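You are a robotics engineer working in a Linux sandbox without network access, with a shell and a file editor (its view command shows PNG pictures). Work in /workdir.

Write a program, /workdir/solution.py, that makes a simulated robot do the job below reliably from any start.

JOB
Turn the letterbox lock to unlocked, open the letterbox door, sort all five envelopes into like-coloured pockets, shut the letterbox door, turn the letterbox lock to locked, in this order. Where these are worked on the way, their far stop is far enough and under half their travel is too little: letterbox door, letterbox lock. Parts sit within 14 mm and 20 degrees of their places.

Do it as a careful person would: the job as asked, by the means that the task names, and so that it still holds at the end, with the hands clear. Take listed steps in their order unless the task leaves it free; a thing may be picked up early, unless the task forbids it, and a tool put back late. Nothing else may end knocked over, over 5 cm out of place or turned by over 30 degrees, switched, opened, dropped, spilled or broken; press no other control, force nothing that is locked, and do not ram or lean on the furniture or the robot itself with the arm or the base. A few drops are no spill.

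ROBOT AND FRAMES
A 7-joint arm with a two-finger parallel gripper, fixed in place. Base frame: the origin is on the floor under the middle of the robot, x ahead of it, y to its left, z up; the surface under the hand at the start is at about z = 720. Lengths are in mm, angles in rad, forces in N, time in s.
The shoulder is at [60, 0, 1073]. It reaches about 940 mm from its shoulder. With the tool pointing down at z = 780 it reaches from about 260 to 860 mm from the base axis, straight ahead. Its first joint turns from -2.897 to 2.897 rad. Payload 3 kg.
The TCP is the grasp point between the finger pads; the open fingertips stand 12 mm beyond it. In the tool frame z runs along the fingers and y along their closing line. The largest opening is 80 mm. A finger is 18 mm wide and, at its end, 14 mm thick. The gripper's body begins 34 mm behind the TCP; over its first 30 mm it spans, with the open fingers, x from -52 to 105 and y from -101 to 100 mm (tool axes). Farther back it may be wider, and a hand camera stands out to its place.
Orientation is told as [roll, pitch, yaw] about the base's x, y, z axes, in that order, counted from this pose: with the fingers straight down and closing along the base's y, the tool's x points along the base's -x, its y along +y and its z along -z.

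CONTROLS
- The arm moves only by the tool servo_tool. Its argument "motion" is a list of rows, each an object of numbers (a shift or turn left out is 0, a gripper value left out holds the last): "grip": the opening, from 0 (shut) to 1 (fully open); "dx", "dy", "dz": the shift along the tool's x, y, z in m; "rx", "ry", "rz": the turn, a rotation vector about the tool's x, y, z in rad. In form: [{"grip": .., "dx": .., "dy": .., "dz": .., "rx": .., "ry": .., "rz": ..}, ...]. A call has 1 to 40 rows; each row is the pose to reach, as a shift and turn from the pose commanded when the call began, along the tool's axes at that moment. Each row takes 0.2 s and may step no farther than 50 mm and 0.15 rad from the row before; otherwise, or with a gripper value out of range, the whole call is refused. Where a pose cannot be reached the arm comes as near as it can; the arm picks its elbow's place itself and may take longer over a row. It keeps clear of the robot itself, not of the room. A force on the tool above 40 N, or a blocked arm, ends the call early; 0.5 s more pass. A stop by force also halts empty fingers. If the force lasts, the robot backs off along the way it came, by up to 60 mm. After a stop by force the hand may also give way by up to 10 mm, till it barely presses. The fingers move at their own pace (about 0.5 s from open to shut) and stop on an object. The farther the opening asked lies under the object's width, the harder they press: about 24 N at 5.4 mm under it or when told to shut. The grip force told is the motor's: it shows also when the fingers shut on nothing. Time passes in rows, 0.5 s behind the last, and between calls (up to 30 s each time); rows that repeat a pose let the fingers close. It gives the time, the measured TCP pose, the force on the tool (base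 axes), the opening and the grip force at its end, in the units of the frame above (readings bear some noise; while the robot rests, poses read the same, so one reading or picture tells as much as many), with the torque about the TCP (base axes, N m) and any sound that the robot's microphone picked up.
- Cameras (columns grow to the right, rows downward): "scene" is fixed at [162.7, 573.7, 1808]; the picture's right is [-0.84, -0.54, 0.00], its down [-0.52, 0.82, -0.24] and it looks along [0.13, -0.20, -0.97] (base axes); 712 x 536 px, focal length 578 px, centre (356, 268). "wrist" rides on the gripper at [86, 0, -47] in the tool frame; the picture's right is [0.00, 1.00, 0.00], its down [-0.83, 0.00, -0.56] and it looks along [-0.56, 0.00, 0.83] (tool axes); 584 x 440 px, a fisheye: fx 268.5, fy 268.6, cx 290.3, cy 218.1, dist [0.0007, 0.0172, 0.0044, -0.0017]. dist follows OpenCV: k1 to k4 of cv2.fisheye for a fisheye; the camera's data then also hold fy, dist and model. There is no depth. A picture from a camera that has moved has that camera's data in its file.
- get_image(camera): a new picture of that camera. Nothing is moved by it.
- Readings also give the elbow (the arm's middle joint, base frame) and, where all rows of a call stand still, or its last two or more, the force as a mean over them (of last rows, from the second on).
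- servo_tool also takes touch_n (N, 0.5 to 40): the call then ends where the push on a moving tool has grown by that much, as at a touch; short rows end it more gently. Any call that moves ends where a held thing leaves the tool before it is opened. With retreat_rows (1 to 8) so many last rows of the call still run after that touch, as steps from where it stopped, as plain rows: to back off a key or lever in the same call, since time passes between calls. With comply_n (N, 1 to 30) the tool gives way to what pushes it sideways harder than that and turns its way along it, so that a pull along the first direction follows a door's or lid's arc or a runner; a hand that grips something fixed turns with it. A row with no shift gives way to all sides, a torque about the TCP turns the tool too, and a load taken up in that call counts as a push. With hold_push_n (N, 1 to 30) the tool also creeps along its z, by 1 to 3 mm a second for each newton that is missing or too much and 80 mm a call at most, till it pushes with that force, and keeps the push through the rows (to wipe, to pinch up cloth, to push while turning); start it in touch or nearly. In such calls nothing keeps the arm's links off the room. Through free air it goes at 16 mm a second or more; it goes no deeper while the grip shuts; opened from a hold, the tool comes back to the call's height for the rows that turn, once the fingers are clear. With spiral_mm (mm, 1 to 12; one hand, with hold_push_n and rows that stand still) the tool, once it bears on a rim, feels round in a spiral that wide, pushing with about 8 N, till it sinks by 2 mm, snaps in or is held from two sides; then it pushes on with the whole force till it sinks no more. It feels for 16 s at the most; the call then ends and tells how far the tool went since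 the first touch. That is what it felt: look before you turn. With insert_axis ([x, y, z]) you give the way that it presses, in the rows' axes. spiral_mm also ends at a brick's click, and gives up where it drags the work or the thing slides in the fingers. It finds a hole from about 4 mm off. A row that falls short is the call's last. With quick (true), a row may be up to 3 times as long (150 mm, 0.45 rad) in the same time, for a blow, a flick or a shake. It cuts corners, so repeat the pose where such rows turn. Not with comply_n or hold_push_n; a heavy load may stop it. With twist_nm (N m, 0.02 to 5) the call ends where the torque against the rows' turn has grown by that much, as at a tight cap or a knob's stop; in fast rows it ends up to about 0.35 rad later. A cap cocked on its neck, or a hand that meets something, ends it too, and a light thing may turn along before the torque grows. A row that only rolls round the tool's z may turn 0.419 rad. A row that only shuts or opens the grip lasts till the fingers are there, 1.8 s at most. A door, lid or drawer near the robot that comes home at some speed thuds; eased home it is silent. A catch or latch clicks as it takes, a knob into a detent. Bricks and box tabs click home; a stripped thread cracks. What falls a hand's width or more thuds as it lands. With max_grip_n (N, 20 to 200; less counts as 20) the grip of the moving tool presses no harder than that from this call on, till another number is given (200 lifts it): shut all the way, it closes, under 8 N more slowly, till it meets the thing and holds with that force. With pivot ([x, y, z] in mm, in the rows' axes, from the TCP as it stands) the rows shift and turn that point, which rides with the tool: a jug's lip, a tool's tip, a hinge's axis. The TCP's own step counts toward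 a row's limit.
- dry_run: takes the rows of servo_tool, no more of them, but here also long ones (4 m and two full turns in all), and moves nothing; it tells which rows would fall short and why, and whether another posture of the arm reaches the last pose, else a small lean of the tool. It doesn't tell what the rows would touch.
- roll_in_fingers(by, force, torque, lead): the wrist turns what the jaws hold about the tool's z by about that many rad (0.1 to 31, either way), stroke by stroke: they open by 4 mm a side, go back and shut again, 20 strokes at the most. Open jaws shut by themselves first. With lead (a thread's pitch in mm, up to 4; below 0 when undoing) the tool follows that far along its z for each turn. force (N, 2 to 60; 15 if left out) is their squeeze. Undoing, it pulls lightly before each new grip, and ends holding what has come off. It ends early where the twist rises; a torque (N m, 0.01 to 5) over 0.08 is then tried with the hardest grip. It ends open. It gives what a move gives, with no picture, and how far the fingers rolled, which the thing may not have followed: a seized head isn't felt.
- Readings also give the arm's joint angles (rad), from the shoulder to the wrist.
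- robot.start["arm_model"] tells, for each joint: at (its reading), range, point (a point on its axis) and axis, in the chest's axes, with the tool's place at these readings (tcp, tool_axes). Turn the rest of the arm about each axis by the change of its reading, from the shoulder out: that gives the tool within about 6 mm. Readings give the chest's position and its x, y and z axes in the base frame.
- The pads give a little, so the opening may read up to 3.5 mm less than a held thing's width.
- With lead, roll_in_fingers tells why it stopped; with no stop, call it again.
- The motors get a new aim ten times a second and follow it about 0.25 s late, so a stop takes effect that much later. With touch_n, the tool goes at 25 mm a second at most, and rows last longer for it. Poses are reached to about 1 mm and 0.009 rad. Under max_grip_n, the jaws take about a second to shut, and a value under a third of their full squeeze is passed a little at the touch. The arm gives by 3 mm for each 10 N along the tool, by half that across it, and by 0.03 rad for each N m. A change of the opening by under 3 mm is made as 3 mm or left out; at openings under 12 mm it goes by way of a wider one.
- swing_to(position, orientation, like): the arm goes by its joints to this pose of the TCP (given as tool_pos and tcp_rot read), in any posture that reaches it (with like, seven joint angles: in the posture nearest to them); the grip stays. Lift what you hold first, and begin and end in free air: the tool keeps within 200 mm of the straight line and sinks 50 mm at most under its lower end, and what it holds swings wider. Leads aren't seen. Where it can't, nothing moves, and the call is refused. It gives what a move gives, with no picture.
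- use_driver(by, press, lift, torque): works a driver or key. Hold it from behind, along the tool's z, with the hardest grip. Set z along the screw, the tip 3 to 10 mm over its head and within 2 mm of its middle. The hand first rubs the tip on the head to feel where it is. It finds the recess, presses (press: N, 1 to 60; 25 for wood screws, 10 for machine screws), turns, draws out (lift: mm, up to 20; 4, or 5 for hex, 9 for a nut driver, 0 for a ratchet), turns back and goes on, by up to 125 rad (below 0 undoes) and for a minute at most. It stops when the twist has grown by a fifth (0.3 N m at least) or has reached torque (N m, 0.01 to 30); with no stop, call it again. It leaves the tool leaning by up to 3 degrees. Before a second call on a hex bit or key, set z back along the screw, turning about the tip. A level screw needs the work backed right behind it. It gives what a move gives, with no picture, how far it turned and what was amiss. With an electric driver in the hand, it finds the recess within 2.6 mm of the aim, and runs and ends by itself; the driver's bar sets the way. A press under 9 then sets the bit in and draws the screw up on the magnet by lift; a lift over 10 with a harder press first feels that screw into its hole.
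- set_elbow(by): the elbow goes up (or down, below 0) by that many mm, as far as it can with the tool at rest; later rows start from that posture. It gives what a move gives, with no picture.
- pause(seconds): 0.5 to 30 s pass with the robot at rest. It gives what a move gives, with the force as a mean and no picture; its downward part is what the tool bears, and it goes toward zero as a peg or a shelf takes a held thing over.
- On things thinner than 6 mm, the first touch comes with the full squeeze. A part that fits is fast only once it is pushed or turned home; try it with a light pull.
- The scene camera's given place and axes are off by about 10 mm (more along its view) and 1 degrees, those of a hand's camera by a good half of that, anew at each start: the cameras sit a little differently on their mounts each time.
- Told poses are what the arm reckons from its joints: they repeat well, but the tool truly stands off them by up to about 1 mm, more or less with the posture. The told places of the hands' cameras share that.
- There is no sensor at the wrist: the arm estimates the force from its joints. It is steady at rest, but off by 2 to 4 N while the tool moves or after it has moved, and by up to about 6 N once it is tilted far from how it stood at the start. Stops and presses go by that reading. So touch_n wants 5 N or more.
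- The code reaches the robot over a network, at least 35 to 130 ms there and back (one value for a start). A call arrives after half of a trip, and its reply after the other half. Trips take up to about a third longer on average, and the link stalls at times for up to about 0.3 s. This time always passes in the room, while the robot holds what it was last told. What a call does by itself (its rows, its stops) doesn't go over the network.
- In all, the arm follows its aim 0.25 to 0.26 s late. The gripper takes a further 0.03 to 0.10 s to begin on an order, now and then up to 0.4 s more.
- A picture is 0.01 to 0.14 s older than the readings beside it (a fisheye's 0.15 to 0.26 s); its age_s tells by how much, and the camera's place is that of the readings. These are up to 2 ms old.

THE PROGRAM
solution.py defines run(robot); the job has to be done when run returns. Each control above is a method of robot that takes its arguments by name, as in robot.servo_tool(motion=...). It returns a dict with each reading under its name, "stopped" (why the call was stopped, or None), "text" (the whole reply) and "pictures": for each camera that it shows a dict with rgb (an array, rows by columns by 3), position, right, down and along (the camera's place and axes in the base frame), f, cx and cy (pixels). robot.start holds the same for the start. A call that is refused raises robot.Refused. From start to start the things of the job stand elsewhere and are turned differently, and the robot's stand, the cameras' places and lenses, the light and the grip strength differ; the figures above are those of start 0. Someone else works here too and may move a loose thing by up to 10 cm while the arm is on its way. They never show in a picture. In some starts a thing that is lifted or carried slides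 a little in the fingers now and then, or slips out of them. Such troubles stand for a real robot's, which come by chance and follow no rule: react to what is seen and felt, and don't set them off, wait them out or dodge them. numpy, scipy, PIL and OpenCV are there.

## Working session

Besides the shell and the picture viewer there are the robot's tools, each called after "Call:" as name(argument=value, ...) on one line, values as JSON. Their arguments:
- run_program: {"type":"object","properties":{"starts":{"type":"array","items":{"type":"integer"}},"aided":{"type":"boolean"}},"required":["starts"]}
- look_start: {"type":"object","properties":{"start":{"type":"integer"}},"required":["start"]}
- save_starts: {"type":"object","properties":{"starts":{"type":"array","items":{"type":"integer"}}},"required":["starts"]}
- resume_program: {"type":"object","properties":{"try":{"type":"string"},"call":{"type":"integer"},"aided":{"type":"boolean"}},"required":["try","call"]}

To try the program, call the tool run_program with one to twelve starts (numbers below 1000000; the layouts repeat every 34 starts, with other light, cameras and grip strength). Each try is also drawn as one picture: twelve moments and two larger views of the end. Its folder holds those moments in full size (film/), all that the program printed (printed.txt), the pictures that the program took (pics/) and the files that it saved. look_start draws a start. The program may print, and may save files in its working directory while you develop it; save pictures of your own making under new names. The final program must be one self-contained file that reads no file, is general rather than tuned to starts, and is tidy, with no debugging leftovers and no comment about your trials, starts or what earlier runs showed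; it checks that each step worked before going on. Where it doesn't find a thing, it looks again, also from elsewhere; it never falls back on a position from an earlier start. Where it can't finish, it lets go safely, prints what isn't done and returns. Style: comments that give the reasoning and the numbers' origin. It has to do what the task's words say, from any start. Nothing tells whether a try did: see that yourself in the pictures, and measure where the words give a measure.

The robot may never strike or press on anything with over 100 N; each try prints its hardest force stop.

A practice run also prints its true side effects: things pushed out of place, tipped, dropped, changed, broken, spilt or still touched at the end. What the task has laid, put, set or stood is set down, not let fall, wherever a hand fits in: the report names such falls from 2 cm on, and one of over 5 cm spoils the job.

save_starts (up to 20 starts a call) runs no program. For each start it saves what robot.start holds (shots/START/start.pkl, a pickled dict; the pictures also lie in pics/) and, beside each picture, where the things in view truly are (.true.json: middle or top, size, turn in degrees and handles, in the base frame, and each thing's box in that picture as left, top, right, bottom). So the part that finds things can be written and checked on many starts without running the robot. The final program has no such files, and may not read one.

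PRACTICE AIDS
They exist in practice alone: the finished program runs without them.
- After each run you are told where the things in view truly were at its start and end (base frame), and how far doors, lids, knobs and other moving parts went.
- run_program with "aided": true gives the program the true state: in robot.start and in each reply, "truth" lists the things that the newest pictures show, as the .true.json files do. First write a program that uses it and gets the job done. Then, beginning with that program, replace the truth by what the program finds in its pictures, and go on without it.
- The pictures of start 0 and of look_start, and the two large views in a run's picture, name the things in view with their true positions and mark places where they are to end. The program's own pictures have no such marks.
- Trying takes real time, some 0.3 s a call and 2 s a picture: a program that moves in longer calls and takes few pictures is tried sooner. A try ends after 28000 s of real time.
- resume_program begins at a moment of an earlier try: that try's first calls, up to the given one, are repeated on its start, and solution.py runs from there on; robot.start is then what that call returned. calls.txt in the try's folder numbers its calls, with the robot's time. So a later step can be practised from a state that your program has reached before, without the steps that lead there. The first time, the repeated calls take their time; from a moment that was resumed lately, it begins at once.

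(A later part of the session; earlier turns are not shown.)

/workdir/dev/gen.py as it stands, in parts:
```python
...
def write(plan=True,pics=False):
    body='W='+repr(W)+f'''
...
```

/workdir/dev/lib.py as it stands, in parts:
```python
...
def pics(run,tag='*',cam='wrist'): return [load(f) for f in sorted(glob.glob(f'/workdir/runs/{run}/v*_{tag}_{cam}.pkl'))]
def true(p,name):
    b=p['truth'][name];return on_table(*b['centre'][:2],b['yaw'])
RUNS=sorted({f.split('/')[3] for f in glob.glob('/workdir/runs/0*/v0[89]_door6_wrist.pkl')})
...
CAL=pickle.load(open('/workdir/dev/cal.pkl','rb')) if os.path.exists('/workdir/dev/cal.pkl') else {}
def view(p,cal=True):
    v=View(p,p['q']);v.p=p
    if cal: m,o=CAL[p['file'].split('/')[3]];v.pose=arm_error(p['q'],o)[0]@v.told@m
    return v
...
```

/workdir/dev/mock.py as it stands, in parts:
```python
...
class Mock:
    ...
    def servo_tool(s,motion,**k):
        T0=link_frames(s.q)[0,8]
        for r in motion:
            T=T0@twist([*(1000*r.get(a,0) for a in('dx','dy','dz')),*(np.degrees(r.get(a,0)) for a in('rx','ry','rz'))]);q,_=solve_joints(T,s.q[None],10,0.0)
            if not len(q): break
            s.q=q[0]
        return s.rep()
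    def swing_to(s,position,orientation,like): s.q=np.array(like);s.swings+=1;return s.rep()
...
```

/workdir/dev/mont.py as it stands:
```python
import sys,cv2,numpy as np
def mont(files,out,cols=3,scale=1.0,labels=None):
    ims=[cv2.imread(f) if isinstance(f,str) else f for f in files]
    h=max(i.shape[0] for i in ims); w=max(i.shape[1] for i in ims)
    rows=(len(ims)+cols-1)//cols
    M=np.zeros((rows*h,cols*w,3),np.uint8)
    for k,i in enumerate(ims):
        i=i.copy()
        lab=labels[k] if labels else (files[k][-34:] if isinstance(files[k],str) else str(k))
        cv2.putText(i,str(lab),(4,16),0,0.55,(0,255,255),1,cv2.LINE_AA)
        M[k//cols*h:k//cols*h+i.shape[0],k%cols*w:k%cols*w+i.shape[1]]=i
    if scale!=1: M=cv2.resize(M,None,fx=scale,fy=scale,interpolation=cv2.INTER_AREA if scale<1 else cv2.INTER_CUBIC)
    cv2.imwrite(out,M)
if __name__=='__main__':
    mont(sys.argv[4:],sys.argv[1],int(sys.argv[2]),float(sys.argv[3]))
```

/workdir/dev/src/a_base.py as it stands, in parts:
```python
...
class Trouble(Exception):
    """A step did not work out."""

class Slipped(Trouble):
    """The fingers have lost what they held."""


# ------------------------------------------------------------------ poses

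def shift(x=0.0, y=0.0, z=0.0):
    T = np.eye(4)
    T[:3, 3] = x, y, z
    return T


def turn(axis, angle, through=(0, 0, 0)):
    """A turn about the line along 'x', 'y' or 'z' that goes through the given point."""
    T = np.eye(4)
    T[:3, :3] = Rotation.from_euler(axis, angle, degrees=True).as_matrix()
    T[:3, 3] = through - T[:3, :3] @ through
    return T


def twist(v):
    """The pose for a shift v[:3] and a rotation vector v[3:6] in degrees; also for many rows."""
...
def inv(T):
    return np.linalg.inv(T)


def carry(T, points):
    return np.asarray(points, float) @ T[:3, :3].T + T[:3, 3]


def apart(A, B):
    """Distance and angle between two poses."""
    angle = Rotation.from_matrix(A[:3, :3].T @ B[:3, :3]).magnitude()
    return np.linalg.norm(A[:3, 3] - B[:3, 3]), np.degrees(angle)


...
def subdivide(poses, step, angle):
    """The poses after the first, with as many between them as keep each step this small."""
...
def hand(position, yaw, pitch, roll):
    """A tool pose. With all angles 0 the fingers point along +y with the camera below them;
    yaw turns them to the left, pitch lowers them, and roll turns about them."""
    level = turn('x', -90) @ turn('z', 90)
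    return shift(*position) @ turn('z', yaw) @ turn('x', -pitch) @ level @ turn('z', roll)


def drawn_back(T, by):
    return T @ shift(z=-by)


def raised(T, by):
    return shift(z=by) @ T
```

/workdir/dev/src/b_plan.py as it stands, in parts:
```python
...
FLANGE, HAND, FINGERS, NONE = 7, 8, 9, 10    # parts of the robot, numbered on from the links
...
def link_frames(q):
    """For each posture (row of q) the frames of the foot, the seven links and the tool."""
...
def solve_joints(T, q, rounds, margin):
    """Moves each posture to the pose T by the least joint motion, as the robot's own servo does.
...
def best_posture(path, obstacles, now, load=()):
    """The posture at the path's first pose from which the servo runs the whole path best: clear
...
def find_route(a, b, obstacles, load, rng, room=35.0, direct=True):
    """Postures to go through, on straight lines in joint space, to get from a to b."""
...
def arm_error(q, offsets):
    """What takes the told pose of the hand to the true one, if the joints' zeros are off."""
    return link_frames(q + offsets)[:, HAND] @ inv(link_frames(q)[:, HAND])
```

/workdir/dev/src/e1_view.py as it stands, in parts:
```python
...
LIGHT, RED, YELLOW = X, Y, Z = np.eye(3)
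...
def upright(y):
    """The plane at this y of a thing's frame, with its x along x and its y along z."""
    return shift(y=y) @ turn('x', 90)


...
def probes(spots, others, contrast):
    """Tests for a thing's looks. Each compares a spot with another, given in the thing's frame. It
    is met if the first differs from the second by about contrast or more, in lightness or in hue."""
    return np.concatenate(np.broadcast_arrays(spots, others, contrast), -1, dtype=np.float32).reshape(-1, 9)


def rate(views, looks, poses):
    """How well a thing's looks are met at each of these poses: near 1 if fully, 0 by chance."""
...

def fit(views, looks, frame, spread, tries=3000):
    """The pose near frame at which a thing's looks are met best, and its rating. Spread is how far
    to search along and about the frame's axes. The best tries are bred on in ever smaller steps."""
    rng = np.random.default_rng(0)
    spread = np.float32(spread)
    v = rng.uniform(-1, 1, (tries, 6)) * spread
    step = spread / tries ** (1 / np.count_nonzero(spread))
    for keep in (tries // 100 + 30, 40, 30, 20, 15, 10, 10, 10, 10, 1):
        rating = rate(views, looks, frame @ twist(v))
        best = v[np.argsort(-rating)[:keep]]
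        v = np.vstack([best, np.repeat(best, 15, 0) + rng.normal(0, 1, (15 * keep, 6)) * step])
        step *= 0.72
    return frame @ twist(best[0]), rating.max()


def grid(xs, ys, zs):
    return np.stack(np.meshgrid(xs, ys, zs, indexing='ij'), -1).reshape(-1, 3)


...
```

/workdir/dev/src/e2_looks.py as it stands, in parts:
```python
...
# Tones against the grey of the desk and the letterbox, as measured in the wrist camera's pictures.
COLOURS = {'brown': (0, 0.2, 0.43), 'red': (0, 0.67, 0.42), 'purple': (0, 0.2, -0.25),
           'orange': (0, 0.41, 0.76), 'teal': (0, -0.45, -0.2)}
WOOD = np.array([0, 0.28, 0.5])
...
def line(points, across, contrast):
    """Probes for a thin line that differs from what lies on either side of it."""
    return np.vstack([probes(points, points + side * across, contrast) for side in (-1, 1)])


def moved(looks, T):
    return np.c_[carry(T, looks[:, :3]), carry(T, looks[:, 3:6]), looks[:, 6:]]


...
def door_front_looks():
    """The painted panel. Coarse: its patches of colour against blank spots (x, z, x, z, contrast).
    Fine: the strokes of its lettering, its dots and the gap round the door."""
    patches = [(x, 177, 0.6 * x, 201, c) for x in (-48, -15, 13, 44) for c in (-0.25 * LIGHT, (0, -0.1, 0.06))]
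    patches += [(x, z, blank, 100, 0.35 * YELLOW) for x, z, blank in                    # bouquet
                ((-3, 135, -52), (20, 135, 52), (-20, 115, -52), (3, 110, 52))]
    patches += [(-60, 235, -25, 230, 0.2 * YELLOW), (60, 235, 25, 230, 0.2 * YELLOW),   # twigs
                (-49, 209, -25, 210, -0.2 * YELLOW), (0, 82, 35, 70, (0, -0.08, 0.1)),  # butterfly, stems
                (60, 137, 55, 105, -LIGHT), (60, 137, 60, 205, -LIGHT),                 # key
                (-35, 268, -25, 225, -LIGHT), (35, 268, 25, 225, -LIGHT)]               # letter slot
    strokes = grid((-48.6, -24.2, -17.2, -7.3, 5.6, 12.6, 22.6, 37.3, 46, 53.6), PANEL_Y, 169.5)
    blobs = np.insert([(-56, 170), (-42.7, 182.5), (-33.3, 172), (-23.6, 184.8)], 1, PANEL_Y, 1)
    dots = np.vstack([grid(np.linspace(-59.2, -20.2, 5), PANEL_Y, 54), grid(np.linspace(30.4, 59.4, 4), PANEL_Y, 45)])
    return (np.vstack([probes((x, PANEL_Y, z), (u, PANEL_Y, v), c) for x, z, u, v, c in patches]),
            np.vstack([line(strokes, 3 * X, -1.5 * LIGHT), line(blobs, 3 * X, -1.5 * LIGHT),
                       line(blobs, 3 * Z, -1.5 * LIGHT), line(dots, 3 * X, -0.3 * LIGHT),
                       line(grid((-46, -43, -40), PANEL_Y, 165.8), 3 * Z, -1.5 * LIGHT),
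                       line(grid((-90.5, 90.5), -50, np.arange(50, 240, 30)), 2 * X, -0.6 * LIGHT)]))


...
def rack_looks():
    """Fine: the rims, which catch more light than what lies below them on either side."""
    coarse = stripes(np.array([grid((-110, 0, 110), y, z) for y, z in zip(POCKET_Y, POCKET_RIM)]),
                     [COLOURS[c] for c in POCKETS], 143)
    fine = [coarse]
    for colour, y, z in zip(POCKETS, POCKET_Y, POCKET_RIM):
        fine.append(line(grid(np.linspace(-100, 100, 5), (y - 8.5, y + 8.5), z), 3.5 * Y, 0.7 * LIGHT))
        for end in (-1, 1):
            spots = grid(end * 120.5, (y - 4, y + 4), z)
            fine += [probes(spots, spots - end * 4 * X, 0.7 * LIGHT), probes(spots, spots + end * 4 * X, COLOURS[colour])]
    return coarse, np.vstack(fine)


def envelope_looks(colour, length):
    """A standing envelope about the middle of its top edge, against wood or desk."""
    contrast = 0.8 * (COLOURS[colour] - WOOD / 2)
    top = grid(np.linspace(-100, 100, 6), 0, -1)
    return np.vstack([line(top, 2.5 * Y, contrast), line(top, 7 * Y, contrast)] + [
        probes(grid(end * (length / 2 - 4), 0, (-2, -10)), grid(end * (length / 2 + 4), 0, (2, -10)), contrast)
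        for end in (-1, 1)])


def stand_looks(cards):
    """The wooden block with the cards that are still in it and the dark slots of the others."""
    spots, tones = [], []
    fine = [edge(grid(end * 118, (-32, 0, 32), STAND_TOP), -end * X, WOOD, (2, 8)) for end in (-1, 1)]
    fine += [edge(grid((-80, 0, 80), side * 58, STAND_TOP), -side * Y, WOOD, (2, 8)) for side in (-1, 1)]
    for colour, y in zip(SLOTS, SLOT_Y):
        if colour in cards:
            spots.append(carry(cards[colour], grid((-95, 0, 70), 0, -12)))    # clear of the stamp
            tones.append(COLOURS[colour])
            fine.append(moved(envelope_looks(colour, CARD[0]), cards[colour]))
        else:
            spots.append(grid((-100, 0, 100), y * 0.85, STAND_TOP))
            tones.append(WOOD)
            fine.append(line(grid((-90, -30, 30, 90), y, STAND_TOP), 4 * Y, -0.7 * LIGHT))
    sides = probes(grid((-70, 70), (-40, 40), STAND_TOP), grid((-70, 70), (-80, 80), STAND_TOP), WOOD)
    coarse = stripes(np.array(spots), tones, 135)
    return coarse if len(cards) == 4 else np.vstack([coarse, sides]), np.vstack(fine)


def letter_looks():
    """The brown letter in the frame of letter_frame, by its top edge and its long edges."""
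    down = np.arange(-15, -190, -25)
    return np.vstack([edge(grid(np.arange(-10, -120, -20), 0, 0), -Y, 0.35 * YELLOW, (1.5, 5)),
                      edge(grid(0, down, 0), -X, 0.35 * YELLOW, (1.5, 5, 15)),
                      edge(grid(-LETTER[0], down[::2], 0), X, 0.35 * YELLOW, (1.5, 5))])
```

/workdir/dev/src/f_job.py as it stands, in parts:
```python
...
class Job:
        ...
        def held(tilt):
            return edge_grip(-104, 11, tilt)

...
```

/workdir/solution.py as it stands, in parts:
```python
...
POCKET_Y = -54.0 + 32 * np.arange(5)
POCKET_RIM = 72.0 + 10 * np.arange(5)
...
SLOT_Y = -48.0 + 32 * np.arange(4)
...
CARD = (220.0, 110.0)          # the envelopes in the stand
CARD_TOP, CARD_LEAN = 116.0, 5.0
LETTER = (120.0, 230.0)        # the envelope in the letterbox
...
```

```bash
cd /workdir/dev; python - <<'E'
s=open('src/e1_view.py').read()
s=s.replace("v = np.vstack([best, np.repeat(best, 15, 0) + rng.normal(0, 1, (15 * keep, 6)) * step])","v = np.vstack([best, np.clip(np.repeat(best, 15, 0) + rng.normal(0, 1, (15 * keep, 6)) * step, -spread, spread)])")
open('src/e1_view.py','w').write(s)
E
cat > y4.py <<'E'
exec(open('lib.py').read())
w=sys.argv[1];t=time.time()
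for r in RUNS[:8]:
  o=''
  try:
    if w=='card':
        for i in(2,0,3,1):
            p=pics(r,f'stand{i}')[-1];c=SLOTS[i];S=true(p,'letter stand')@twist((2,2,0,0,0,0));e=p['truth'][c+' envelope']
            M=shift(0,SLOT_Y[i],21);up=shift(z=CARD_TOP-21)
            F,q=fit([view(p)],moved(envelope_looks(c,220),up),S@M,(6,0,0,12,0,1.5));E=F@up
            tr=shift(*e['centre'])@turn('z',e['yaw'])@turn('x',-5)@shift(z=55)
            o+=f'|{c[:3]}{(inv(tr)@E)[:3,3]} {q:.2f} t{e["tilt"]} {(inv(true(p,"letter stand"))@tr)[:3,3]-[0,SLOT_Y[i],116]}'
            if i==2:
                for j in(2,):
                    p=pics(r,'stand0')[0];F,q=fit([view(p)],moved(envelope_looks(c,220),up),S@M,(6,0,0,12,0,1.5));o+=f' gone {q:.2f}'
    if w=='pocket':
      for tag in('placed%d','rackafter%d'):
        o+='\n'
        for i in(1,2,3,4,0):
            c=POCKETS[i];size=CARD if i else LETTER[::-1]
            for p in (pics(r,tag%i if i or tag[0]=='p' else 'rackend')[-1],pics(r,{1:'racktop',0:'rackafter4'}.get(i,'rackafter%d'%(i-1)))[-1]):
                R=true(p,'sorting rack');up=shift(z=size[1]-30)
                F,q=fit([view(p)],moved(envelope_looks(c,size[0]),up),R@shift(0,POCKET_Y[i],POCKET_RIM[i]-30),(8,0,0,13,0,1.5));D=inv(R)@F
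                o+=f'|{c[:3]} {D[0,3]:3.0f} {np.degrees(np.arcsin(D[1,2])):3.0f} {q:.2f}'
            o+='|'
  except IndexError: pass
  print(r[9:],o,flush=True)
print(time.time()-t)
E
python y4.py card > /tmp/k & python y4.py pocket; wait; cat /tmp/k
```

```text
15 
|red   4  -3 0.61|red   8   3 0.54||pur   4  -3 0.47|pur  -4  -4 0.47||ora   1  -3 0.65|ora  -8  -5 0.52||tea   6  -1 0.53|tea  -5 -13 0.56||bro  -2  -8 0.56|bro   8   6 0.62|
|red   8   6 0.57|red   8   3 0.54||pur   2  -0 0.42|pur  -4  -4 0.47||ora  -8  -4 0.58|ora  -8  -5 0.52||tea  -6  -8 0.72|tea  -5 -13 0.56||bro  -2  -9 0.65|bro   8   6 0.62|
16 
|red   3  -4 0.60|red   7   3 0.50||pur  -2  -2 0.51|pur  -3  -3 0.44||ora   1  -3 0.64|ora   6  -8 0.68||tea   3  -2 0.59|tea   8 -12 0.67||bro  -1  -8 0.54|bro   2   9 0.58|
|red   6   7 0.66|red   7   3 0.50||pur  -6 -11 0.50|pur  -3  -3 0.44||ora   7  -3 0.65|ora   6  -8 0.68||tea   8  -7 0.74|tea   8 -12 0.67||bro   2  -8 0.69|bro   2   9 0.58|
17 
|red   0  -4 0.63|red   8   6 0.62||pur   4  -4 0.39|pur   6  -1 0.46||ora   1  -4 0.67|ora   2  -5 0.65||tea   3  -5 0.54|tea  -0 -13 0.52||bro  -8  13 0.45|bro  -2   6 0.67|
|red  -0  -9 0.60|red   8   6 0.62||pur   7  -0 0.41|pur   6  -1 0.46||ora   1 -11 0.56|ora   2  -5 0.65||tea  -3  -8 0.74|tea  -0 -13 0.52||bro   1  -9 0.73|bro  -2   6 0.67|
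18 
|red   1  -4 0.58|red   6   2 0.53||pur   7  -1 0.44|pur   4  -2 0.51||ora   6  -1 0.60|ora   8  -3 0.54||tea   4  -0 0.55|tea   1 -12 0.58||bro   1  -8 0.58|bro   6   6 0.61|
|red   3  -7 0.58|red   6   2 0.53||pur   7   1 0.45|pur   4  -2 0.51||ora   6  -3 0.59|ora   8  -3 0.54||tea  -0  -7 0.66|tea   1 -12 0.58||bro  -4  -6 0.61|bro   6   6 0.61|
19 
|red  -0  -6 0.54|red   6   6 0.60||pur  -5  -3 0.34|pur   4  -4 0.47||ora   7  -9 0.51|ora  -5  -5 0.64||tea  -5  -8 0.53|tea   8 -11 0.50||bro   2 -10 0.40|bro   8   5 0.71|
|red   3  -9 0.60|red   6   6 0.60||pur  -0 -12 0.41|pur   4  -4 0.47||ora   5 -12 0.52|ora  -5  -5 0.64||tea  -5  -9 0.66|tea   8 -11 0.50||bro   1  13 0.60|bro   8   5 0.71|
20 
|red   1  -5 0.62|red  -3   6 0.56||pur   4  -5 0.50|pur   5  -4 0.38||ora   2  -6 0.66|ora  -8  -5 0.59||tea   1  -5 0.54|tea   3 -13 0.61||bro  -4 -12 0.60|bro  -5   5 0.69|
|red   3   5 0.59|red  -3   6 0.56||pur  -6   2 0.32|pur   5  -4 0.38||ora  -2  -7 0.63|ora  -8  -5 0.59||tea  -5  -8 0.74|tea   3 -13 0.61||bro  -2  -8 0.70|bro  -5   5 0.69|
21 
|red  -3  -5 0.62|red   7   0 0.58||pur  -1  -5 0.54|pur   8  -5 0.54||ora  -7  -4 0.69|ora   6  -6 0.56||tea   1  -3 0.55|tea   7 -13 0.50||bro  -7 -10 0.42|bro   8   5 0.60|
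|red   8   5 0.66|red   7   0 0.58||pur   8   1 0.56|pur   8  -5 0.54||ora   7  -6 0.64|ora   6  -6 0.56||tea   7  -9 0.73|tea   7 -13 0.50||bro   3   9 0.56|bro   8   5 0.60|
4 
|red   6  -3 0.65|red   8   2 0.64||pur   3  -3 0.56|pur   6  -4 0.42||ora   1  -3 0.74|ora  -8  -4 0.57||tea  -7  -9 0.54|tea  -6 -13 0.56||bro  -7  12 0.48|bro  -8   9 0.61|
|red   8   6 0.65|red   8   2 0.64||pur   8   2 0.47|pur   6  -4 0.42||ora   5  -4 0.61|ora  -8  -4 0.57||tea   8  -9 0.73|tea  -6 -13 0.56||bro  -6   8 0.59|bro  -8   9 0.61|
6.392405271530151
15 |red[-2.5 -1.1  0. ] 0.72 t85 [ 0.1  7.6 -0.2] gone 0.35|pur[-0.2  0.1  0. ] 0.70 t85 [ 0.1  7.6 -0.2]|ora[-0.3  2.1  0.1] 0.79 t85 [ 0.5  7.8 -0.2]|tea[-1.6  0.8  0. ] 0.80 t85 [ 0.5  7.8 -0.2]
16 |red[-2.2 -0.1 -0. ] 0.78 t85 [-0.7  8.8 -0.2] gone 0.40|pur[-4.7 -0.9 -0. ] 0.63 t85 [ 0.6  8.4 -0.2]|ora[-2.2 -0.2 -0. ] 0.66 t85 [-0.5  8.4 -0.2]|tea[ 1.6 -1.  -0. ] 0.76 t86 [ 0.8  8.  -0.2]
17 |red[3.3 0.9 0. ] 0.70 t85 [ 0.6  8.4 -0.2] gone 0.34|pur[-0.5  0.3 -0. ] 0.74 t85 [-0.1  8.6 -0.2]|ora[ 1.2 -1.3 -0. ] 0.76 t85 [ 0.4  8.2 -0.2]|tea[ 0.3  0.4 -0. ] 0.77 t85 [-0.2  8.4 -0.2]
18 |red[-0.2  2.6  0. ] 0.80 t85 [ 0.5  8.2 -0.2] gone 0.43|pur[-1.4  1.5  0. ] 0.71 t85 [-0.1  8.4 -0.2]|ora[-1.6  2.4  0. ] 0.76 t85 [ 0.4  8.4 -0.2]|tea[-3.1  1.1  0.1] 0.76 t86 [-0.9  7.8 -0.2]
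19 |red[7.7 1.3 0. ] 0.71 t85 [ 0.1  8.  -0.2] gone 0.32|pur[5.7 0.1 0. ] 0.75 t86 [-0.3  8.  -0.2]|ora[-3.7 -1.5 -0. ] 0.82 t85 [ 0.3  8.  -0.2]|tea[5.9 0.3 0. ] 0.78 t85 [-0.1  8.  -0.2]
20 |red[0.4 1.4 0.1] 0.74 t85 [-0.   7.9 -0.2] gone 0.33|pur[-1.2 -0.6 -0. ] 0.65 t85 [-0.8  8.2 -0.2]|ora[ 0.7 -2.1 -0. ] 0.74 t85 [ 0.4  7.7 -0.2]|tea[-0.7 -1.2 -0.1] 0.71 t86 [ 0.3  8.8 -0.2]
21 |red[-2.6  0.5  0. ] 0.78 t85 [-0.6  8.  -0.2] gone 0.34|pur[ 5.5 -1.6 -0.1] 0.74 t85 [-0.5  8.5 -0.2]|ora[-2.6 -2.3 -0.1] 0.80 t85 [-0.5  8.2 -0.2]|tea[ 5.4 -1.3 -0.1] 0.79 t85 [-0.3  8.7 -0.2]
4 |red[8.1 0.9 0.1] 0.77 t85 [-0.1  7.2 -0.2] gone 0.32|pur[-1.6  0.   0.1] 0.74 t85 [-0.3  7.5 -0.2]|ora[-3.1 -1.4  0. ] 0.69 t85 [-0.   7.1 -0.2]|tea[7.3 0.4 0.1] 0.64 t85 [-0.2  7.3 -0.2]
1.6787142753601074
```

```bash
cd /workdir/dev; cat > y4.py <<'E'
exec(open('lib.py').read())
for r in RUNS[:7]:
  o=''
  for tag in('placed%d','rackafter%d'):
        o+='\n'
        for i in(1,2,3,4,0):
            c=POCKETS[i];size=CARD if i else LETTER[::-1]
            for p in (pics(r,tag%i if i or tag[0]=='p' else 'rackend')[-1],pics(r,{1:'racktop',0:'rackafter4'}.get(i,'rackafter%d'%(i-1)) if tag[0]=='r' else {1:'racktop',0:'placed4'}.get(i,'placed%d'%(i-1)))[-1]):
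                R=true(p,'sorting rack');up=shift(z=size[1]-30);v=view(p);end=-np.sign((inv(R)@v.pose)[0,3])
                L=line(grid(end*(size[0]/2-np.array([3,7,11,15])),0,(-2,-6)),8*Y,0.6*np.array(COLOURS[c]))
                F,q=fit([v],moved(L,up),R@shift(0,POCKET_Y[i],POCKET_RIM[i]-30),(4,0,0,13,0,0),300);D=inv(R)@F
                o+=f'|{c[:3]} {np.degrees(np.arcsin(D[1,2])):3.0f} {q:.2f}'
            o+='|'
  print(r[9:],o,flush=True)
E
python y4.py
```

```text
15 
|red -11 0.92|red   4 0.03||pur -11 0.92|pur -10 0.18||ora -11 0.95|ora  -2 0.07||tea -10 0.95|tea  -7 0.15||bro  13 0.00|bro  11 0.75|
|red -11 0.92|red   4 0.03||pur -11 0.89|pur   9 0.12||ora -11 0.90|ora  -8 0.05||tea -11 0.95|tea   5 0.07||bro -10 0.97|bro  11 0.73|
16 
|red  -9 0.92|red   4 0.04||pur -11 0.83|pur   2 0.15||ora -10 0.90|ora  11 0.04||tea -11 0.92|tea  -7 0.06||bro  -9 0.54|bro  11 0.79|
|red -11 0.93|red   4 0.04||pur -11 0.77|pur -12 0.20||ora -10 0.87|ora  -1 0.04||tea -11 0.88|tea   0 0.13||bro -10 0.97|bro  12 0.76|
17 
|red -10 0.94|red  -4 0.11||pur -10 0.94|pur   9 0.11||ora -10 0.94|ora  13 0.03||tea  -9 0.93|tea   4 0.07||bro  13 0.00|bro  11 0.77|
|red -10 0.93|red  -4 0.11||pur  -9 0.95|pur  -6 0.07||ora -10 0.87|ora  10 0.06||tea  -9 0.93|tea   0 0.08||bro  -9 0.97|bro  12 0.77|
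18 
|red  -9 0.83|red  -3 0.03||pur  -9 0.84|pur   9 0.11||ora  -9 0.89|ora  -9 0.10||tea  -9 0.91|tea -11 0.10||bro  13 0.75|bro  13 0.81|
|red  -8 0.96|red  -3 0.03||pur  -9 0.91|pur  13 0.10||ora  -9 0.72|ora   8 0.07||tea  -9 0.89|tea  -6 0.05||bro  -8 0.97|bro  13 0.76|
19 
|red -10 0.90|red   3 0.05||pur -10 0.93|pur  -9 0.18||ora -10 0.93|ora -13 0.18||tea -10 0.92|tea  -0 0.22||bro  13 0.00|bro  11 0.77|
|red -10 0.91|red   3 0.05||pur -10 0.92|pur  10 0.20||ora -10 0.88|ora  -5 0.19||tea -11 0.89|tea  10 0.04||bro -10 0.96|bro  12 0.75|
20 
|red -10 0.73|red  -6 0.04||pur  -7 0.88|pur   8 0.10||ora -10 0.86|ora  -9 0.03||tea -10 0.91|tea -12 0.08||bro  13 0.00|bro  12 0.80|
|red -10 0.89|red  -6 0.04||pur  -7 0.89|pur   6 0.10||ora -10 0.78|ora -12 0.05||tea -11 0.93|tea  -1 0.08||bro -10 0.96|bro  12 0.74|
21 
|red -13 0.90|red -11 0.10||pur -12 0.73|pur  -2 0.30||ora -12 0.83|ora   6 0.47||tea -11 0.92|tea  -6 0.29||bro  13 0.00|bro  13 0.79|
|red -10 0.97|red -11 0.10||pur -11 0.85|pur   1 0.26||ora -13 0.82|ora   4 0.35||tea -11 0.77|tea  -4 0.43||bro -11 0.96|bro  11 0.80|
```

```bash
cd /workdir/runs; echo empty; cat 026*/log.txt 028*/log.txt | grep -E '^(pushed|opened|empty) ' | awk '$5<3{printf "%s ",$5}'; echo; echo letter; for r in 026_start1[0-4] 028_start[12]*; do grep -E '^(pinched|taken|presteep|down|pivoted|steep|rack0|rim0) ' $r/log.txt | awk '{printf "%s ",$5}'; echo -n '| '; done; cd ../dev; cat > y5.py <<'E'
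exec(open('lib.py').read())
L=line(grid((0,10),0,(18,24,30)),12*Y,0.6*np.array(COLOURS['brown']))
for r in RUNS[:7]:
    o=''
    for t in 'taken presteep steep rack0 pushed opened'.split():
        for p in pics(r,t):
            v=view(p);H=arm_error(p['q'],CAL[r][1])[0]@p['T'];F,q=fit([v],L,H,(0,3,0,6,0,0),200);o+=f' {t} {q:.2f} ({(inv(H)@F)[1,3]:.0f})'
    print(o)
E
echo; python y5.py
```

```text
empty
0.0 0.0 0.0 0.0 0.0 0.0 0.0 0.0 0.0 0.0 0.0 0.0 0.0 0.0 0.0 0.0 0.0 0.0 0.0 0.0 0.0 0.0 0.0 0.0 0.0 0.0 0.0 0.0 0.0 0.0 0.0 0.0 0.0 
letter
0.4 0.4 0.4 0.4 0.4 0.4 0.4 0.4 | 0.3 0.3 0.3 0.3 0.3 0.3 0.3 0.3 | 0.3 0.3 0.3 0.3 0.3 0.3 0.3 0.3 | 0.3 0.3 0.3 0.3 0.3 0.3 0.3 0.3 | 0.6 0.6 0.6 0.6 0.6 0.6 0.6 0.6 | 0.3 0.3 0.3 0.3 0.3 0.3 0.3 0.3 | 0.3 0.3 0.3 0.3 0.3 0.3 0.3 0.3 | 0.4 0.4 0.4 0.4 0.4 0.4 0.4 0.4 | 0.3 0.3 0.3 0.3 0.3 0.3 0.3 0.3 | 0.5 0.5 0.5 0.5 0.5 0.5 0.5 0.5 | 0.7 0.7 0.7 0.7 0.7 0.7 0.7 0.7 | 0.4 0.4 0.4 0.4 0.4 0.4 0.4 0.4 | 
 taken 0.96 (-1) presteep 0.97 (-1) steep 0.97 (-1) rack0 0.46 (1) pushed 0.32 (0) pushed 0.36 (-2) opened 0.06 (2)
 taken 0.96 (-2) presteep 0.88 (2) steep 0.97 (-0) rack0 0.73 (-1) pushed 0.06 (3) pushed -0.13 (-3) opened 0.10 (3)
 taken 0.93 (-1) presteep 0.96 (1) steep 0.93 (-0) rack0 0.97 (-0) pushed 0.03 (0) pushed 0.15 (0) opened 0.06 (-3)
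 taken 0.95 (-0) presteep 0.92 (-1) steep 0.96 (0) rack0 0.73 (3) pushed -0.13 (-2) pushed 0.38 (-3) opened 0.13 (-0)
 taken 0.97 (-1) presteep 0.92 (2) steep 0.97 (0) rack0 0.97 (-2) pushed 0.17 (3) pushed 0.14 (1) opened 0.06 (-1)
 taken 0.97 (1) presteep 0.98 (1) steep 0.97 (1) rack0 0.29 (-3) pushed 0.44 (3) pushed 0.03 (2) opened 0.12 (-0)
 taken 0.96 (0) presteep 0.80 (-1) steep 0.90 (-1) rack0 0.85 (-0) pushed 0.15 (-0) pushed 0.23 (2) opened 0.10 (1)
```

```bash
cd /workdir/dev; cp -r src src_old7; cat > src/c_arm.py <<'E'


# ------------------------------------------------------------------ driving the arm

TOOL_AT_REST = np.diag([-1.0, 1, -1])    # the tool's axes when tcp_rot reads zero


class Arm:
    """Drives the arm in true poses, that is with the offsets of its joints allowed for."""

    def __init__(self, robot):
        self.robot = robot
        self.reply = robot.start
        self.offsets = np.zeros(7)
        self.ordered = self.told    # the pose last commanded: servo rows count from there
        self.load = ()              # outline of what the fingers hold, in the tool's frame
        self.rng = np.random.default_rng(0)

    @property
    def joints(self):
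        return np.array(self.reply['joint angles'])

    @property
    def opening(self):
        return self.reply['opening']

    @property
    def told(self):
        T = shift(*self.reply['tool_pos'])
        T[:3, :3] = Rotation.from_euler('xyz', self.reply['tcp_rot']).as_matrix() @ TOOL_AT_REST
        return T

    @property
    def error(self):
        return arm_error(self.joints, self.offsets)[0]

    @property
    def pose(self):
        return self.error @ self.ordered

    def move(self, poses, step=25, **options):
        """Runs straight from pose to pose at step mm a row. Gives True if a touch that was asked
        for with touch_n ended the move; any other stop or shortfall is trouble."""
        todo = subdivide([self.pose] + list(poses), step, min(7.5, 0.5 * step + 0.5))
        for first in range(0, len(todo), 40):
            q, rows = self.joints[None], []
            for T in todo[first:first + 40]:
                q = np.vstack([solve_joints(T, q, 5, 0)[0], q])[:1]    # about where the joints will be
                goal = inv(arm_error(q, self.offsets)[0]) @ T
                D = inv(self.ordered) @ goal
                values = [*D[:3, 3] / 1000, *Rotation.from_matrix(D[:3, :3]).as_rotvec()]
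                rows.append(dict(zip(('dx', 'dy', 'dz', 'rx', 'ry', 'rz'), map(float, values))))
            self.reply = self.robot.servo_tool(motion=rows, **options)
            distance, angle = apart(goal, self.told)
            if self.reply['stopped'] or distance > 6 or angle > 3:
                if self.halted() and 'touch_n' in options:
                    return True
                raise Trouble('the arm stopped short: %s' % (self.reply['stopped'] or 'out of reach'))
            self.ordered = goal
        return False

    def halted(self):
        """Takes stock after a call that did not get there. Gives the robot's reason, if any."""
        self.ordered = self.told
        if 'left the tool' in (self.reply['stopped'] or ''):
            self.load = ()
            raise Trouble('it slipped out of the fingers')
        return self.reply['stopped']

    def grip(self, opening):
        self.reply = self.robot.servo_tool(motion=[{'grip': opening / 80}] * 4)
        if self.reply['stopped']:
            self.halted()

    def travel(self, goal, obstacles):
        """Goes to a posture. swing_to picks its own way, so it is given short hops."""
        for attempt in range(6):
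            last = self.joints
            hops = []
            for via in find_route(last, goal, obstacles, self.load, self.rng, direct=attempt < 2):
                hops += list(np.linspace(last, via, int(np.abs(via - last).max() / 0.6) + 2)[1:])
                last = via
            if all(self.swing(q) for q in hops):
                return
        raise Trouble('the arm does not take the posture asked for')

    def swing(self, q):
        """Gives whether the arm got into this posture."""
        T = link_frames(q)[0, HAND]
        angles = Rotation.from_matrix(T[:3, :3] @ TOOL_AT_REST).as_euler('xyz')
        try:
            self.reply = self.robot.swing_to(position=T[:3, 3].tolist(), orientation=angles.tolist(),
                                             like=q.tolist())
        except self.robot.Refused:
            return False
        if self.reply['stopped']:
            raise Trouble('the arm stopped short: %s' % self.halted())
        self.ordered = T if apart(T, self.told)[0] < 4 else self.told
        return np.abs(q - self.joints).max() < 0.3

    def choose(self, paths, obstacles, enough):
        """Of paths that would all do, given in the order of liking, the best one's merit and
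        index and the posture to start it in (None if the arm can run none of them)."""
        best = (0, None, None)
        for i, path in enumerate(paths):
            merit, q = best_posture(path, obstacles, self.joints, self.load)
            if merit - 0.03 * i > best[0]:
                best = (merit - 0.03 * i, i, q)
            if merit > enough:
                break
        return best
E
cat > src/d_things.py <<'E'


# ------------------------------------------------------------------ the things
# Their measures are taken from calibrated pictures of the wrist camera.

# Letterbox: x to the right, y inward, z up from the middle of its foot. It stands loose and is
# so light that a push of 2 N slides it, so every stroke on it has to follow its parts exactly.
BOX, RACK, STAND = 'letterbox', 'rack', 'stand'
BOX_TOP = 292.0
HINGE = (-86.0, -44.7, 0.0)
DOOR_STOP = 112.0
PANEL_Y = -47.0                # the door's painted panel
KEY = (59.3, -62.0, 143.0)     # middle of the key's bow, a disc of 23 x 6
LOCKED, UNLOCKED = 0.0, 90.0   # the bow lies level, or stands upright
KEY_PLAY = 13.0                # the key winds up this far before the lock follows it
LETTER = (230.0, 120.0)        # the brown envelope in it; it stands on a short edge

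# Rack: x along the pockets, y from the lowest pocket to the highest.
POCKETS = ('brown', 'red', 'purple', 'orange', 'teal')
POCKET_Y = dict(zip(POCKETS, -54.0 + 32 * np.arange(5)))
POCKET_RIM = dict(zip(POCKETS, 72.0 + 10 * np.arange(5)))
POCKET_LENGTH, POCKET_WIDTH, POCKET_DEPTH = 238.0, 14.0, 60.0    # inside

# Stand: x along its slots, y the way the envelopes in them lean. These four are stiff: "cards".
SLOTS = ('purple', 'teal', 'red', 'orange')
SLOT_Y = dict(zip(SLOTS, -48.0 + 32 * np.arange(4)))
STAND_TOP = 36.0
CARD = (220.0, 110.0)
CARD_PIVOT, CARD_TOP, CARD_LEAN = 21.0, 116.0, 5.0    # they lean about the slot's middle


def size_of(colour):
    return CARD if colour in SLOTS else LETTER


def door_frame(angle):
    """Takes a point of the shut door to where it is with the door this far open."""
    return turn('z', -angle, HINGE)


def card_in_slot(colour):
    """The middle of a card's top edge in the stand's frame."""
    return shift(0, SLOT_Y[colour], CARD_PIVOT) @ turn('x', -CARD_LEAN) @ shift(z=CARD_TOP - CARD_PIVOT)


def letter_frame(corner, slew, lean):
    """The letter in the box by its top right corner: x along its top edge, y up its length, z out
    of its front. Slew brings its right edge forward, lean its top."""
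    return shift(*corner) @ turn('z', -slew) @ turn('x', 90 + lean)


# It leans on the back wall. Pulled forward from the far left, it comes to rest across the corner
# by the hinge, with its top right corner out of the box.
LETTER_AT_BACK = letter_frame((68, 47, 220), 0, -20)
LETTER_TIPPED = letter_frame((-2, -92, 222), 32, 18)


def outline(x0, x1, y0, y1, step=25):
    corners = np.array([(x0, y0, 0), (x1, y0, 0), (x1, y1, 0), (x0, y1, 0)], float)
    return np.vstack([np.linspace(a, b, int(np.linalg.norm(b - a) / step) + 1, endpoint=False)
                      for a, b in zip(corners, np.roll(corners, -1, 0))])
E
python - <<'E'
s=open('src/a_base.py').read()
s=s.replace('''class Slipped(Trouble):
    """The fingers have lost what they held."""


''','')
open('src/a_base.py','w').write(s)
s=open('src/e2_looks.py').read()
s=s.replace('''    return (np.vstack([probes((x, PANEL_Y, z), (u, PANEL_Y, v), c) for x, z, u, v, c in patches]),
            np.vstack([line(strokes, 3 * X, -1.5 * LIGHT), line(blobs, 3 * X, -1.5 * LIGHT),
                       line(blobs, 3 * Z, -1.5 * LIGHT), line(dots, 3 * X, -0.3 * LIGHT),
                       line(grid((-46, -43, -40), PANEL_Y, 165.8), 3 * Z, -1.5 * LIGHT),
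                       line(grid((-90.5, 90.5), -50, np.arange(50, 240, 30)), 2 * X, -0.6 * LIGHT)]))
''','''    coarse = np.vstack([probes((x, PANEL_Y, z), (u, PANEL_Y, v), c) for x, z, u, v, c in patches])
    return coarse, np.vstack([coarse, coarse, line(strokes, 3 * X, -1.5 * LIGHT), line(dots, 3 * X, -0.3 * LIGHT),
                              line(blobs, 3 * X, -1.5 * LIGHT), line(blobs, 3 * Z, -1.5 * LIGHT),
                              line(grid((-46, -43, -40), PANEL_Y, 165.8), 3 * Z, -1.5 * LIGHT),
                              line(grid((-90.5, 90.5), -50, np.arange(50, 240, 30)), 2 * X, -0.6 * LIGHT)])
''')
s=s.replace("np.array([grid((-110, 0, 110), y, z) for y, z in zip(POCKET_Y, POCKET_RIM)])","np.array([grid((-110, 0, 110), POCKET_Y[c], POCKET_RIM[c]) for c in POCKETS])")
s=s.replace("zip(POCKETS, POCKET_Y, POCKET_RIM)","zip(POCKETS, POCKET_Y.values(), POCKET_RIM.values())")
s=s.replace("for colour, y in zip(SLOTS, SLOT_Y):","for colour, y in SLOT_Y.items():")
s=s.replace("carry(cards[colour], grid","carry(card_in_slot(colour), grid").replace("moved(envelope_looks(colour, CARD[0]), cards[colour])","moved(card_looks(colour), card_in_slot(colour))")
s=s.replace('''def envelope_looks(colour, length):
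    """A standing envelope about''','''def card_looks(colour):
    """A standing card about''').replace("end * (length / 2 - 4)","end * (CARD[0] / 2 - 4)").replace("end * (length / 2 + 4)","end * (CARD[0] / 2 + 4)")
s=s.replace("-LETTER[0], down","-LETTER[1], down")
s=s.replace("COLOURS = {'brown': (0, 0.2, 0.43), 'red': (0, 0.67, 0.42), 'purple': (0, 0.2, -0.25),\n           'orange': (0, 0.41, 0.76), 'teal': (0, -0.45, -0.2)}","COLOURS = dict(zip(POCKETS, np.array([(0, 0.2, 0.43), (0, 0.67, 0.42), (0, 0.2, -0.25), (0, 0.41, 0.76),\n                                      (0, -0.45, -0.2)])))")
open('src/e2_looks.py','w').write(s)
s=open('src/e1_view.py').read()
s=s.replace('''def fit(views, looks, frame, spread, tries=3000):
    """The pose near frame at which a thing's looks are met best, and its rating. Spread is how far
    to search along and about the frame's axes. The best tries are bred on in ever smaller steps."""
    rng = np.random.default_rng(0)
''','''def fit(views, looks, frame, spread, tries=3000, about=(0, 0, 0)):
    """The pose near frame at which a thing's looks are met best, and its rating. Spread is how far
    to search along the frame's axes and round them, about the given point. The best tries are
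    bred on in ever smaller steps."""
    rng = np.random.default_rng(0)
    frame, back = frame @ shift(*about), inv(shift(*about))
''').replace("rate(views, looks, frame @ twist(v))","rate(views, looks, frame @ twist(v) @ back)").replace("return frame @ twist(best[0]), rating.max()","return frame @ twist(best[0]) @ back, rating.max()")
open('src/e1_view.py','w').write(s)
E
cat > src/f_strokes.py <<'E'


# ------------------------------------------------------------------ strokes of the hand

AJAR = 30.0                       # so far open, the door's top edge is clear of the box
SLANTS = (45, 51, 38, 56, 32)     # of the fingers to the key's axis


def key_grip(slant, angle):
    """The hand on the key's bow. A level hand would strain the wrist, so it comes slantwise in the
    bow's plane, and stands 7 mm off the bow's middle to keep the fingers' corners off the door."""
    stand_off = 7 + 0.8 * max(0, slant - 51)
    return turn('y', angle, KEY) @ hand((KEY[0], KEY[1] - stand_off, KEY[2]), -slant, 0, -90)


def key_stroke(slant, start, end):
    """Turns the key. It is overturned by its play and then eased back, so that nothing is wound
    up when the fingers let go. The cam only passes behind the frame if the door is quite shut,
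    so the hand leans on the door by 1.5 mm while it locks."""
    beyond = end + np.sign(end - start) * KEY_PLAY
    press = shift(y=1.5 * (end < start))
    turning = [press @ key_grip(slant, a) for a in np.linspace(start, beyond, 18)]
    grips = [key_grip(slant, start)] + turning + [key_grip(slant, end)]
    return [drawn_back(grips[0], 70)] + grips + [drawn_back(grips[-1], 60)]


def pull_stroke(slant, door, key):
    """Pulls the door ajar by the key, which stays in the lock while that is unlocked."""
    arc = [door_frame(a) @ key_grip(slant, key) for a in np.linspace(door, AJAR, 8)]
    return [drawn_back(arc[0], 70)] + arc + [drawn_back(arc[-1], 60)]


def push_stroke(start, end, flip, tilt):
    """Swings the door with the shut fingers against its top edge. They come down 9 degrees behind
    it. Tilt leans the hand about the edge that touches, where the arm can't reach upright."""
    edge, side, lead = ((70, -36, 256), -27, -9) if end > start else ((70, -50, 278), -59, 9)

    def at(angle):
        return (door_frame(angle) @ turn('x', -tilt * np.clip((angle - 20) / 70, 0, 1), edge)
                @ shift(70, side, 268) @ turn('z', 90 + flip) @ turn('x', 180))

    arc = [at(a) for a in np.linspace(start + lead, end, 24)]
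    off = at(end + lead / 2)
    return [drawn_back(arc[0], 70)] + arc + [off, drawn_back(off, 70)]


# The gripper's body is wider than the doorway, so the letter can't be gripped where it stands.
# One open finger slides it to the left by its edge, hooks it with the step behind its pad and
# pulls it over. The poses (position, yaw, pitch, roll) are those that leave the most room, 4 mm
# or more, between the outlines of the hand and the box.
SLIDE = [((73.3, -17.3, 99.0), -26, 38, -98), ((48.1, -15.8, 99.4), -22, 42, -85),
         ((31.8, -15.6, 102.0), -16, 47, -75), ((18.6, -16.0, 107.1), -8, 51, -66)]
HOOK = [((21.9, -9.3, 99.4), -2, 52, -63), ((14.7, -9.9, 99.7), 4, 52, -60)]
PULL = [((13.5, -33.0, 104.1), 6, 43, -59), ((13.1, -55.3, 103.4), 10, 36, -57),
        ((2.7, -63.9, 103.9), 16, 36, -49), ((-8.4, -73.1, 104.5), 23, 36, -40),
        ((-10.6, -82.9, 104.0), 28, 36, -34), ((-8.5, -89.5, 101.3), 32, 36, -33)]
UNHOOK = [((14.6, -116.6, 121.0), 34, 36, -33), ((46.3, -163.5, 162.2), 34, 36, -33)]


def hook_stroke():
    """Its parts with their paces. The pull is brisk, or the letter creeps off the pad."""
    slide, hook, pull, unhook = ([hand(*row) for row in rows] for rows in (SLIDE, HOOK, PULL, UNHOOK))
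    way_in = [shift(-8) @ drawn_back(slide[0], 130), shift(-6) @ drawn_back(slide[0], 16)]
    return [(way_in, 10), ([drawn_back(slide[0], 12)] + slide, 4), (hook, 4), (pull, 8), (unhook[:1], 5),
            (unhook[1:], 10)]


# The hand in the letter's frame, 11 mm in from both edges of its top right corner.
PINCH = shift(-11, -11, 0) @ turn('z', 62) @ turn('y', -90) @ turn('z', -90)
# The way out past the door's edge and over the sill: the hand's shift, the letter's slew and lean.
WITHDRAW = [((15, -10, 2), 34, 48), ((30, -20, 4), 33, 44), ((34, -36, 8), 25, 37),
            ((38, -55, 14), 14, 31), ((40, -80, 18), 6, 30), ((40, -105, 34), 6, 32)]


def pinch_stroke(letter, end):
    """The way to the tipped letter's corner, and the way out with it. In line with the letter the
    hand would meet the box's roof, so it comes 33 degrees off and the paper bends."""
    at = (shift(*letter[:3, 3]) @ turn('z', -2) @ shift(*-letter[:3, 3]) @ letter
          @ shift(0, -7, 1) @ turn('x', 33) @ shift(z=-2) @ PINCH)
    way_out = [letter_frame(at[:3, 3] + by, slew, lean) @ shift(11, 11, 0) @ PINCH
               for by, slew, lean in WITHDRAW + [(end, 6, 32)]]
    return [shift(5, -15) @ drawn_back(at, 80), drawn_back(at, 35), at], way_out


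def edge_grip(along, depth, tilt):
    """The hand on an envelope's top edge, in the frame of that edge's middle."""
    return shift(along, 0, -depth) @ turn('y', -tilt) @ turn('x', 180)


def letter_grip(tilt):
    """PINCH, with the letter lying on a long edge, is a tilt of 62."""
    return edge_grip(11 - LETTER[0] / 2, 11, tilt)


def envelope_outline(size, held):
    return carry(inv(held) @ turn('x', 90), outline(-size[0] / 2, size[0] / 2, -size[1], 0))


def steepening_stroke(tilt):
    """Rests the letter's far corner on the frame's origin and turns the hand upright about the
    pads. The letter starts dipped by 12 degrees, so that only this corner touches."""
    def at(u):
        return (shift(-5 * u, 0, 3 * u) @ turn('y', 12 * (1 - u)) @ shift(-LETTER[0] / 2, 0, LETTER[1])
                @ letter_grip(62 + (tilt - 62) * u))

    turning = [at(u) for u in np.linspace(0, 1, 8)]
    return [raised(turning[0], 130)] + turning + [raised(turning[-1], 130)]


def pocket_stroke(colour, held, flip, lean, short):
    """Puts an envelope into its pocket, which is only 8 mm longer than the letter: the far corner
    dips in first, well short of the pocket's end, and goes up to that end; then the near corner
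    follows. The envelope leans as it will rest, so that the hand clears the others; short keeps
    its near end that much off the floor, where the hand has no room lower down."""
    length, height = size_of(colour)

    def at(forward, sunk, dip):
        middle = max(sunk, 0) / 2    # leaning about this point, it keeps off both walls alike
        return (shift(0, POCKET_Y[colour], POCKET_RIM[colour] - middle) @ turn('x', -lean) @ turn('z', flip)
                @ shift(forward, 0, middle - sunk) @ turn('y', dip, (length / 2, 0, 0)) @ shift(z=height) @ held)

    ahead = min((POCKET_LENGTH - length) / 2, 6)
    deepest = min(POCKET_DEPTH + 2, (POCKET_WIDTH - 3) / np.tan(np.radians(abs(lean))))
    down = at(-short / 8, deepest, np.degrees(short / length))
    return [at(-12, -86, 6), at(-12, -12, 6), at(-12, 14, 6), at(ahead, 14, 6), at(ahead, 14, 0),
            at(0, 22, 0), down, drawn_back(down, 110)]
E
```

```text
(no output)
```

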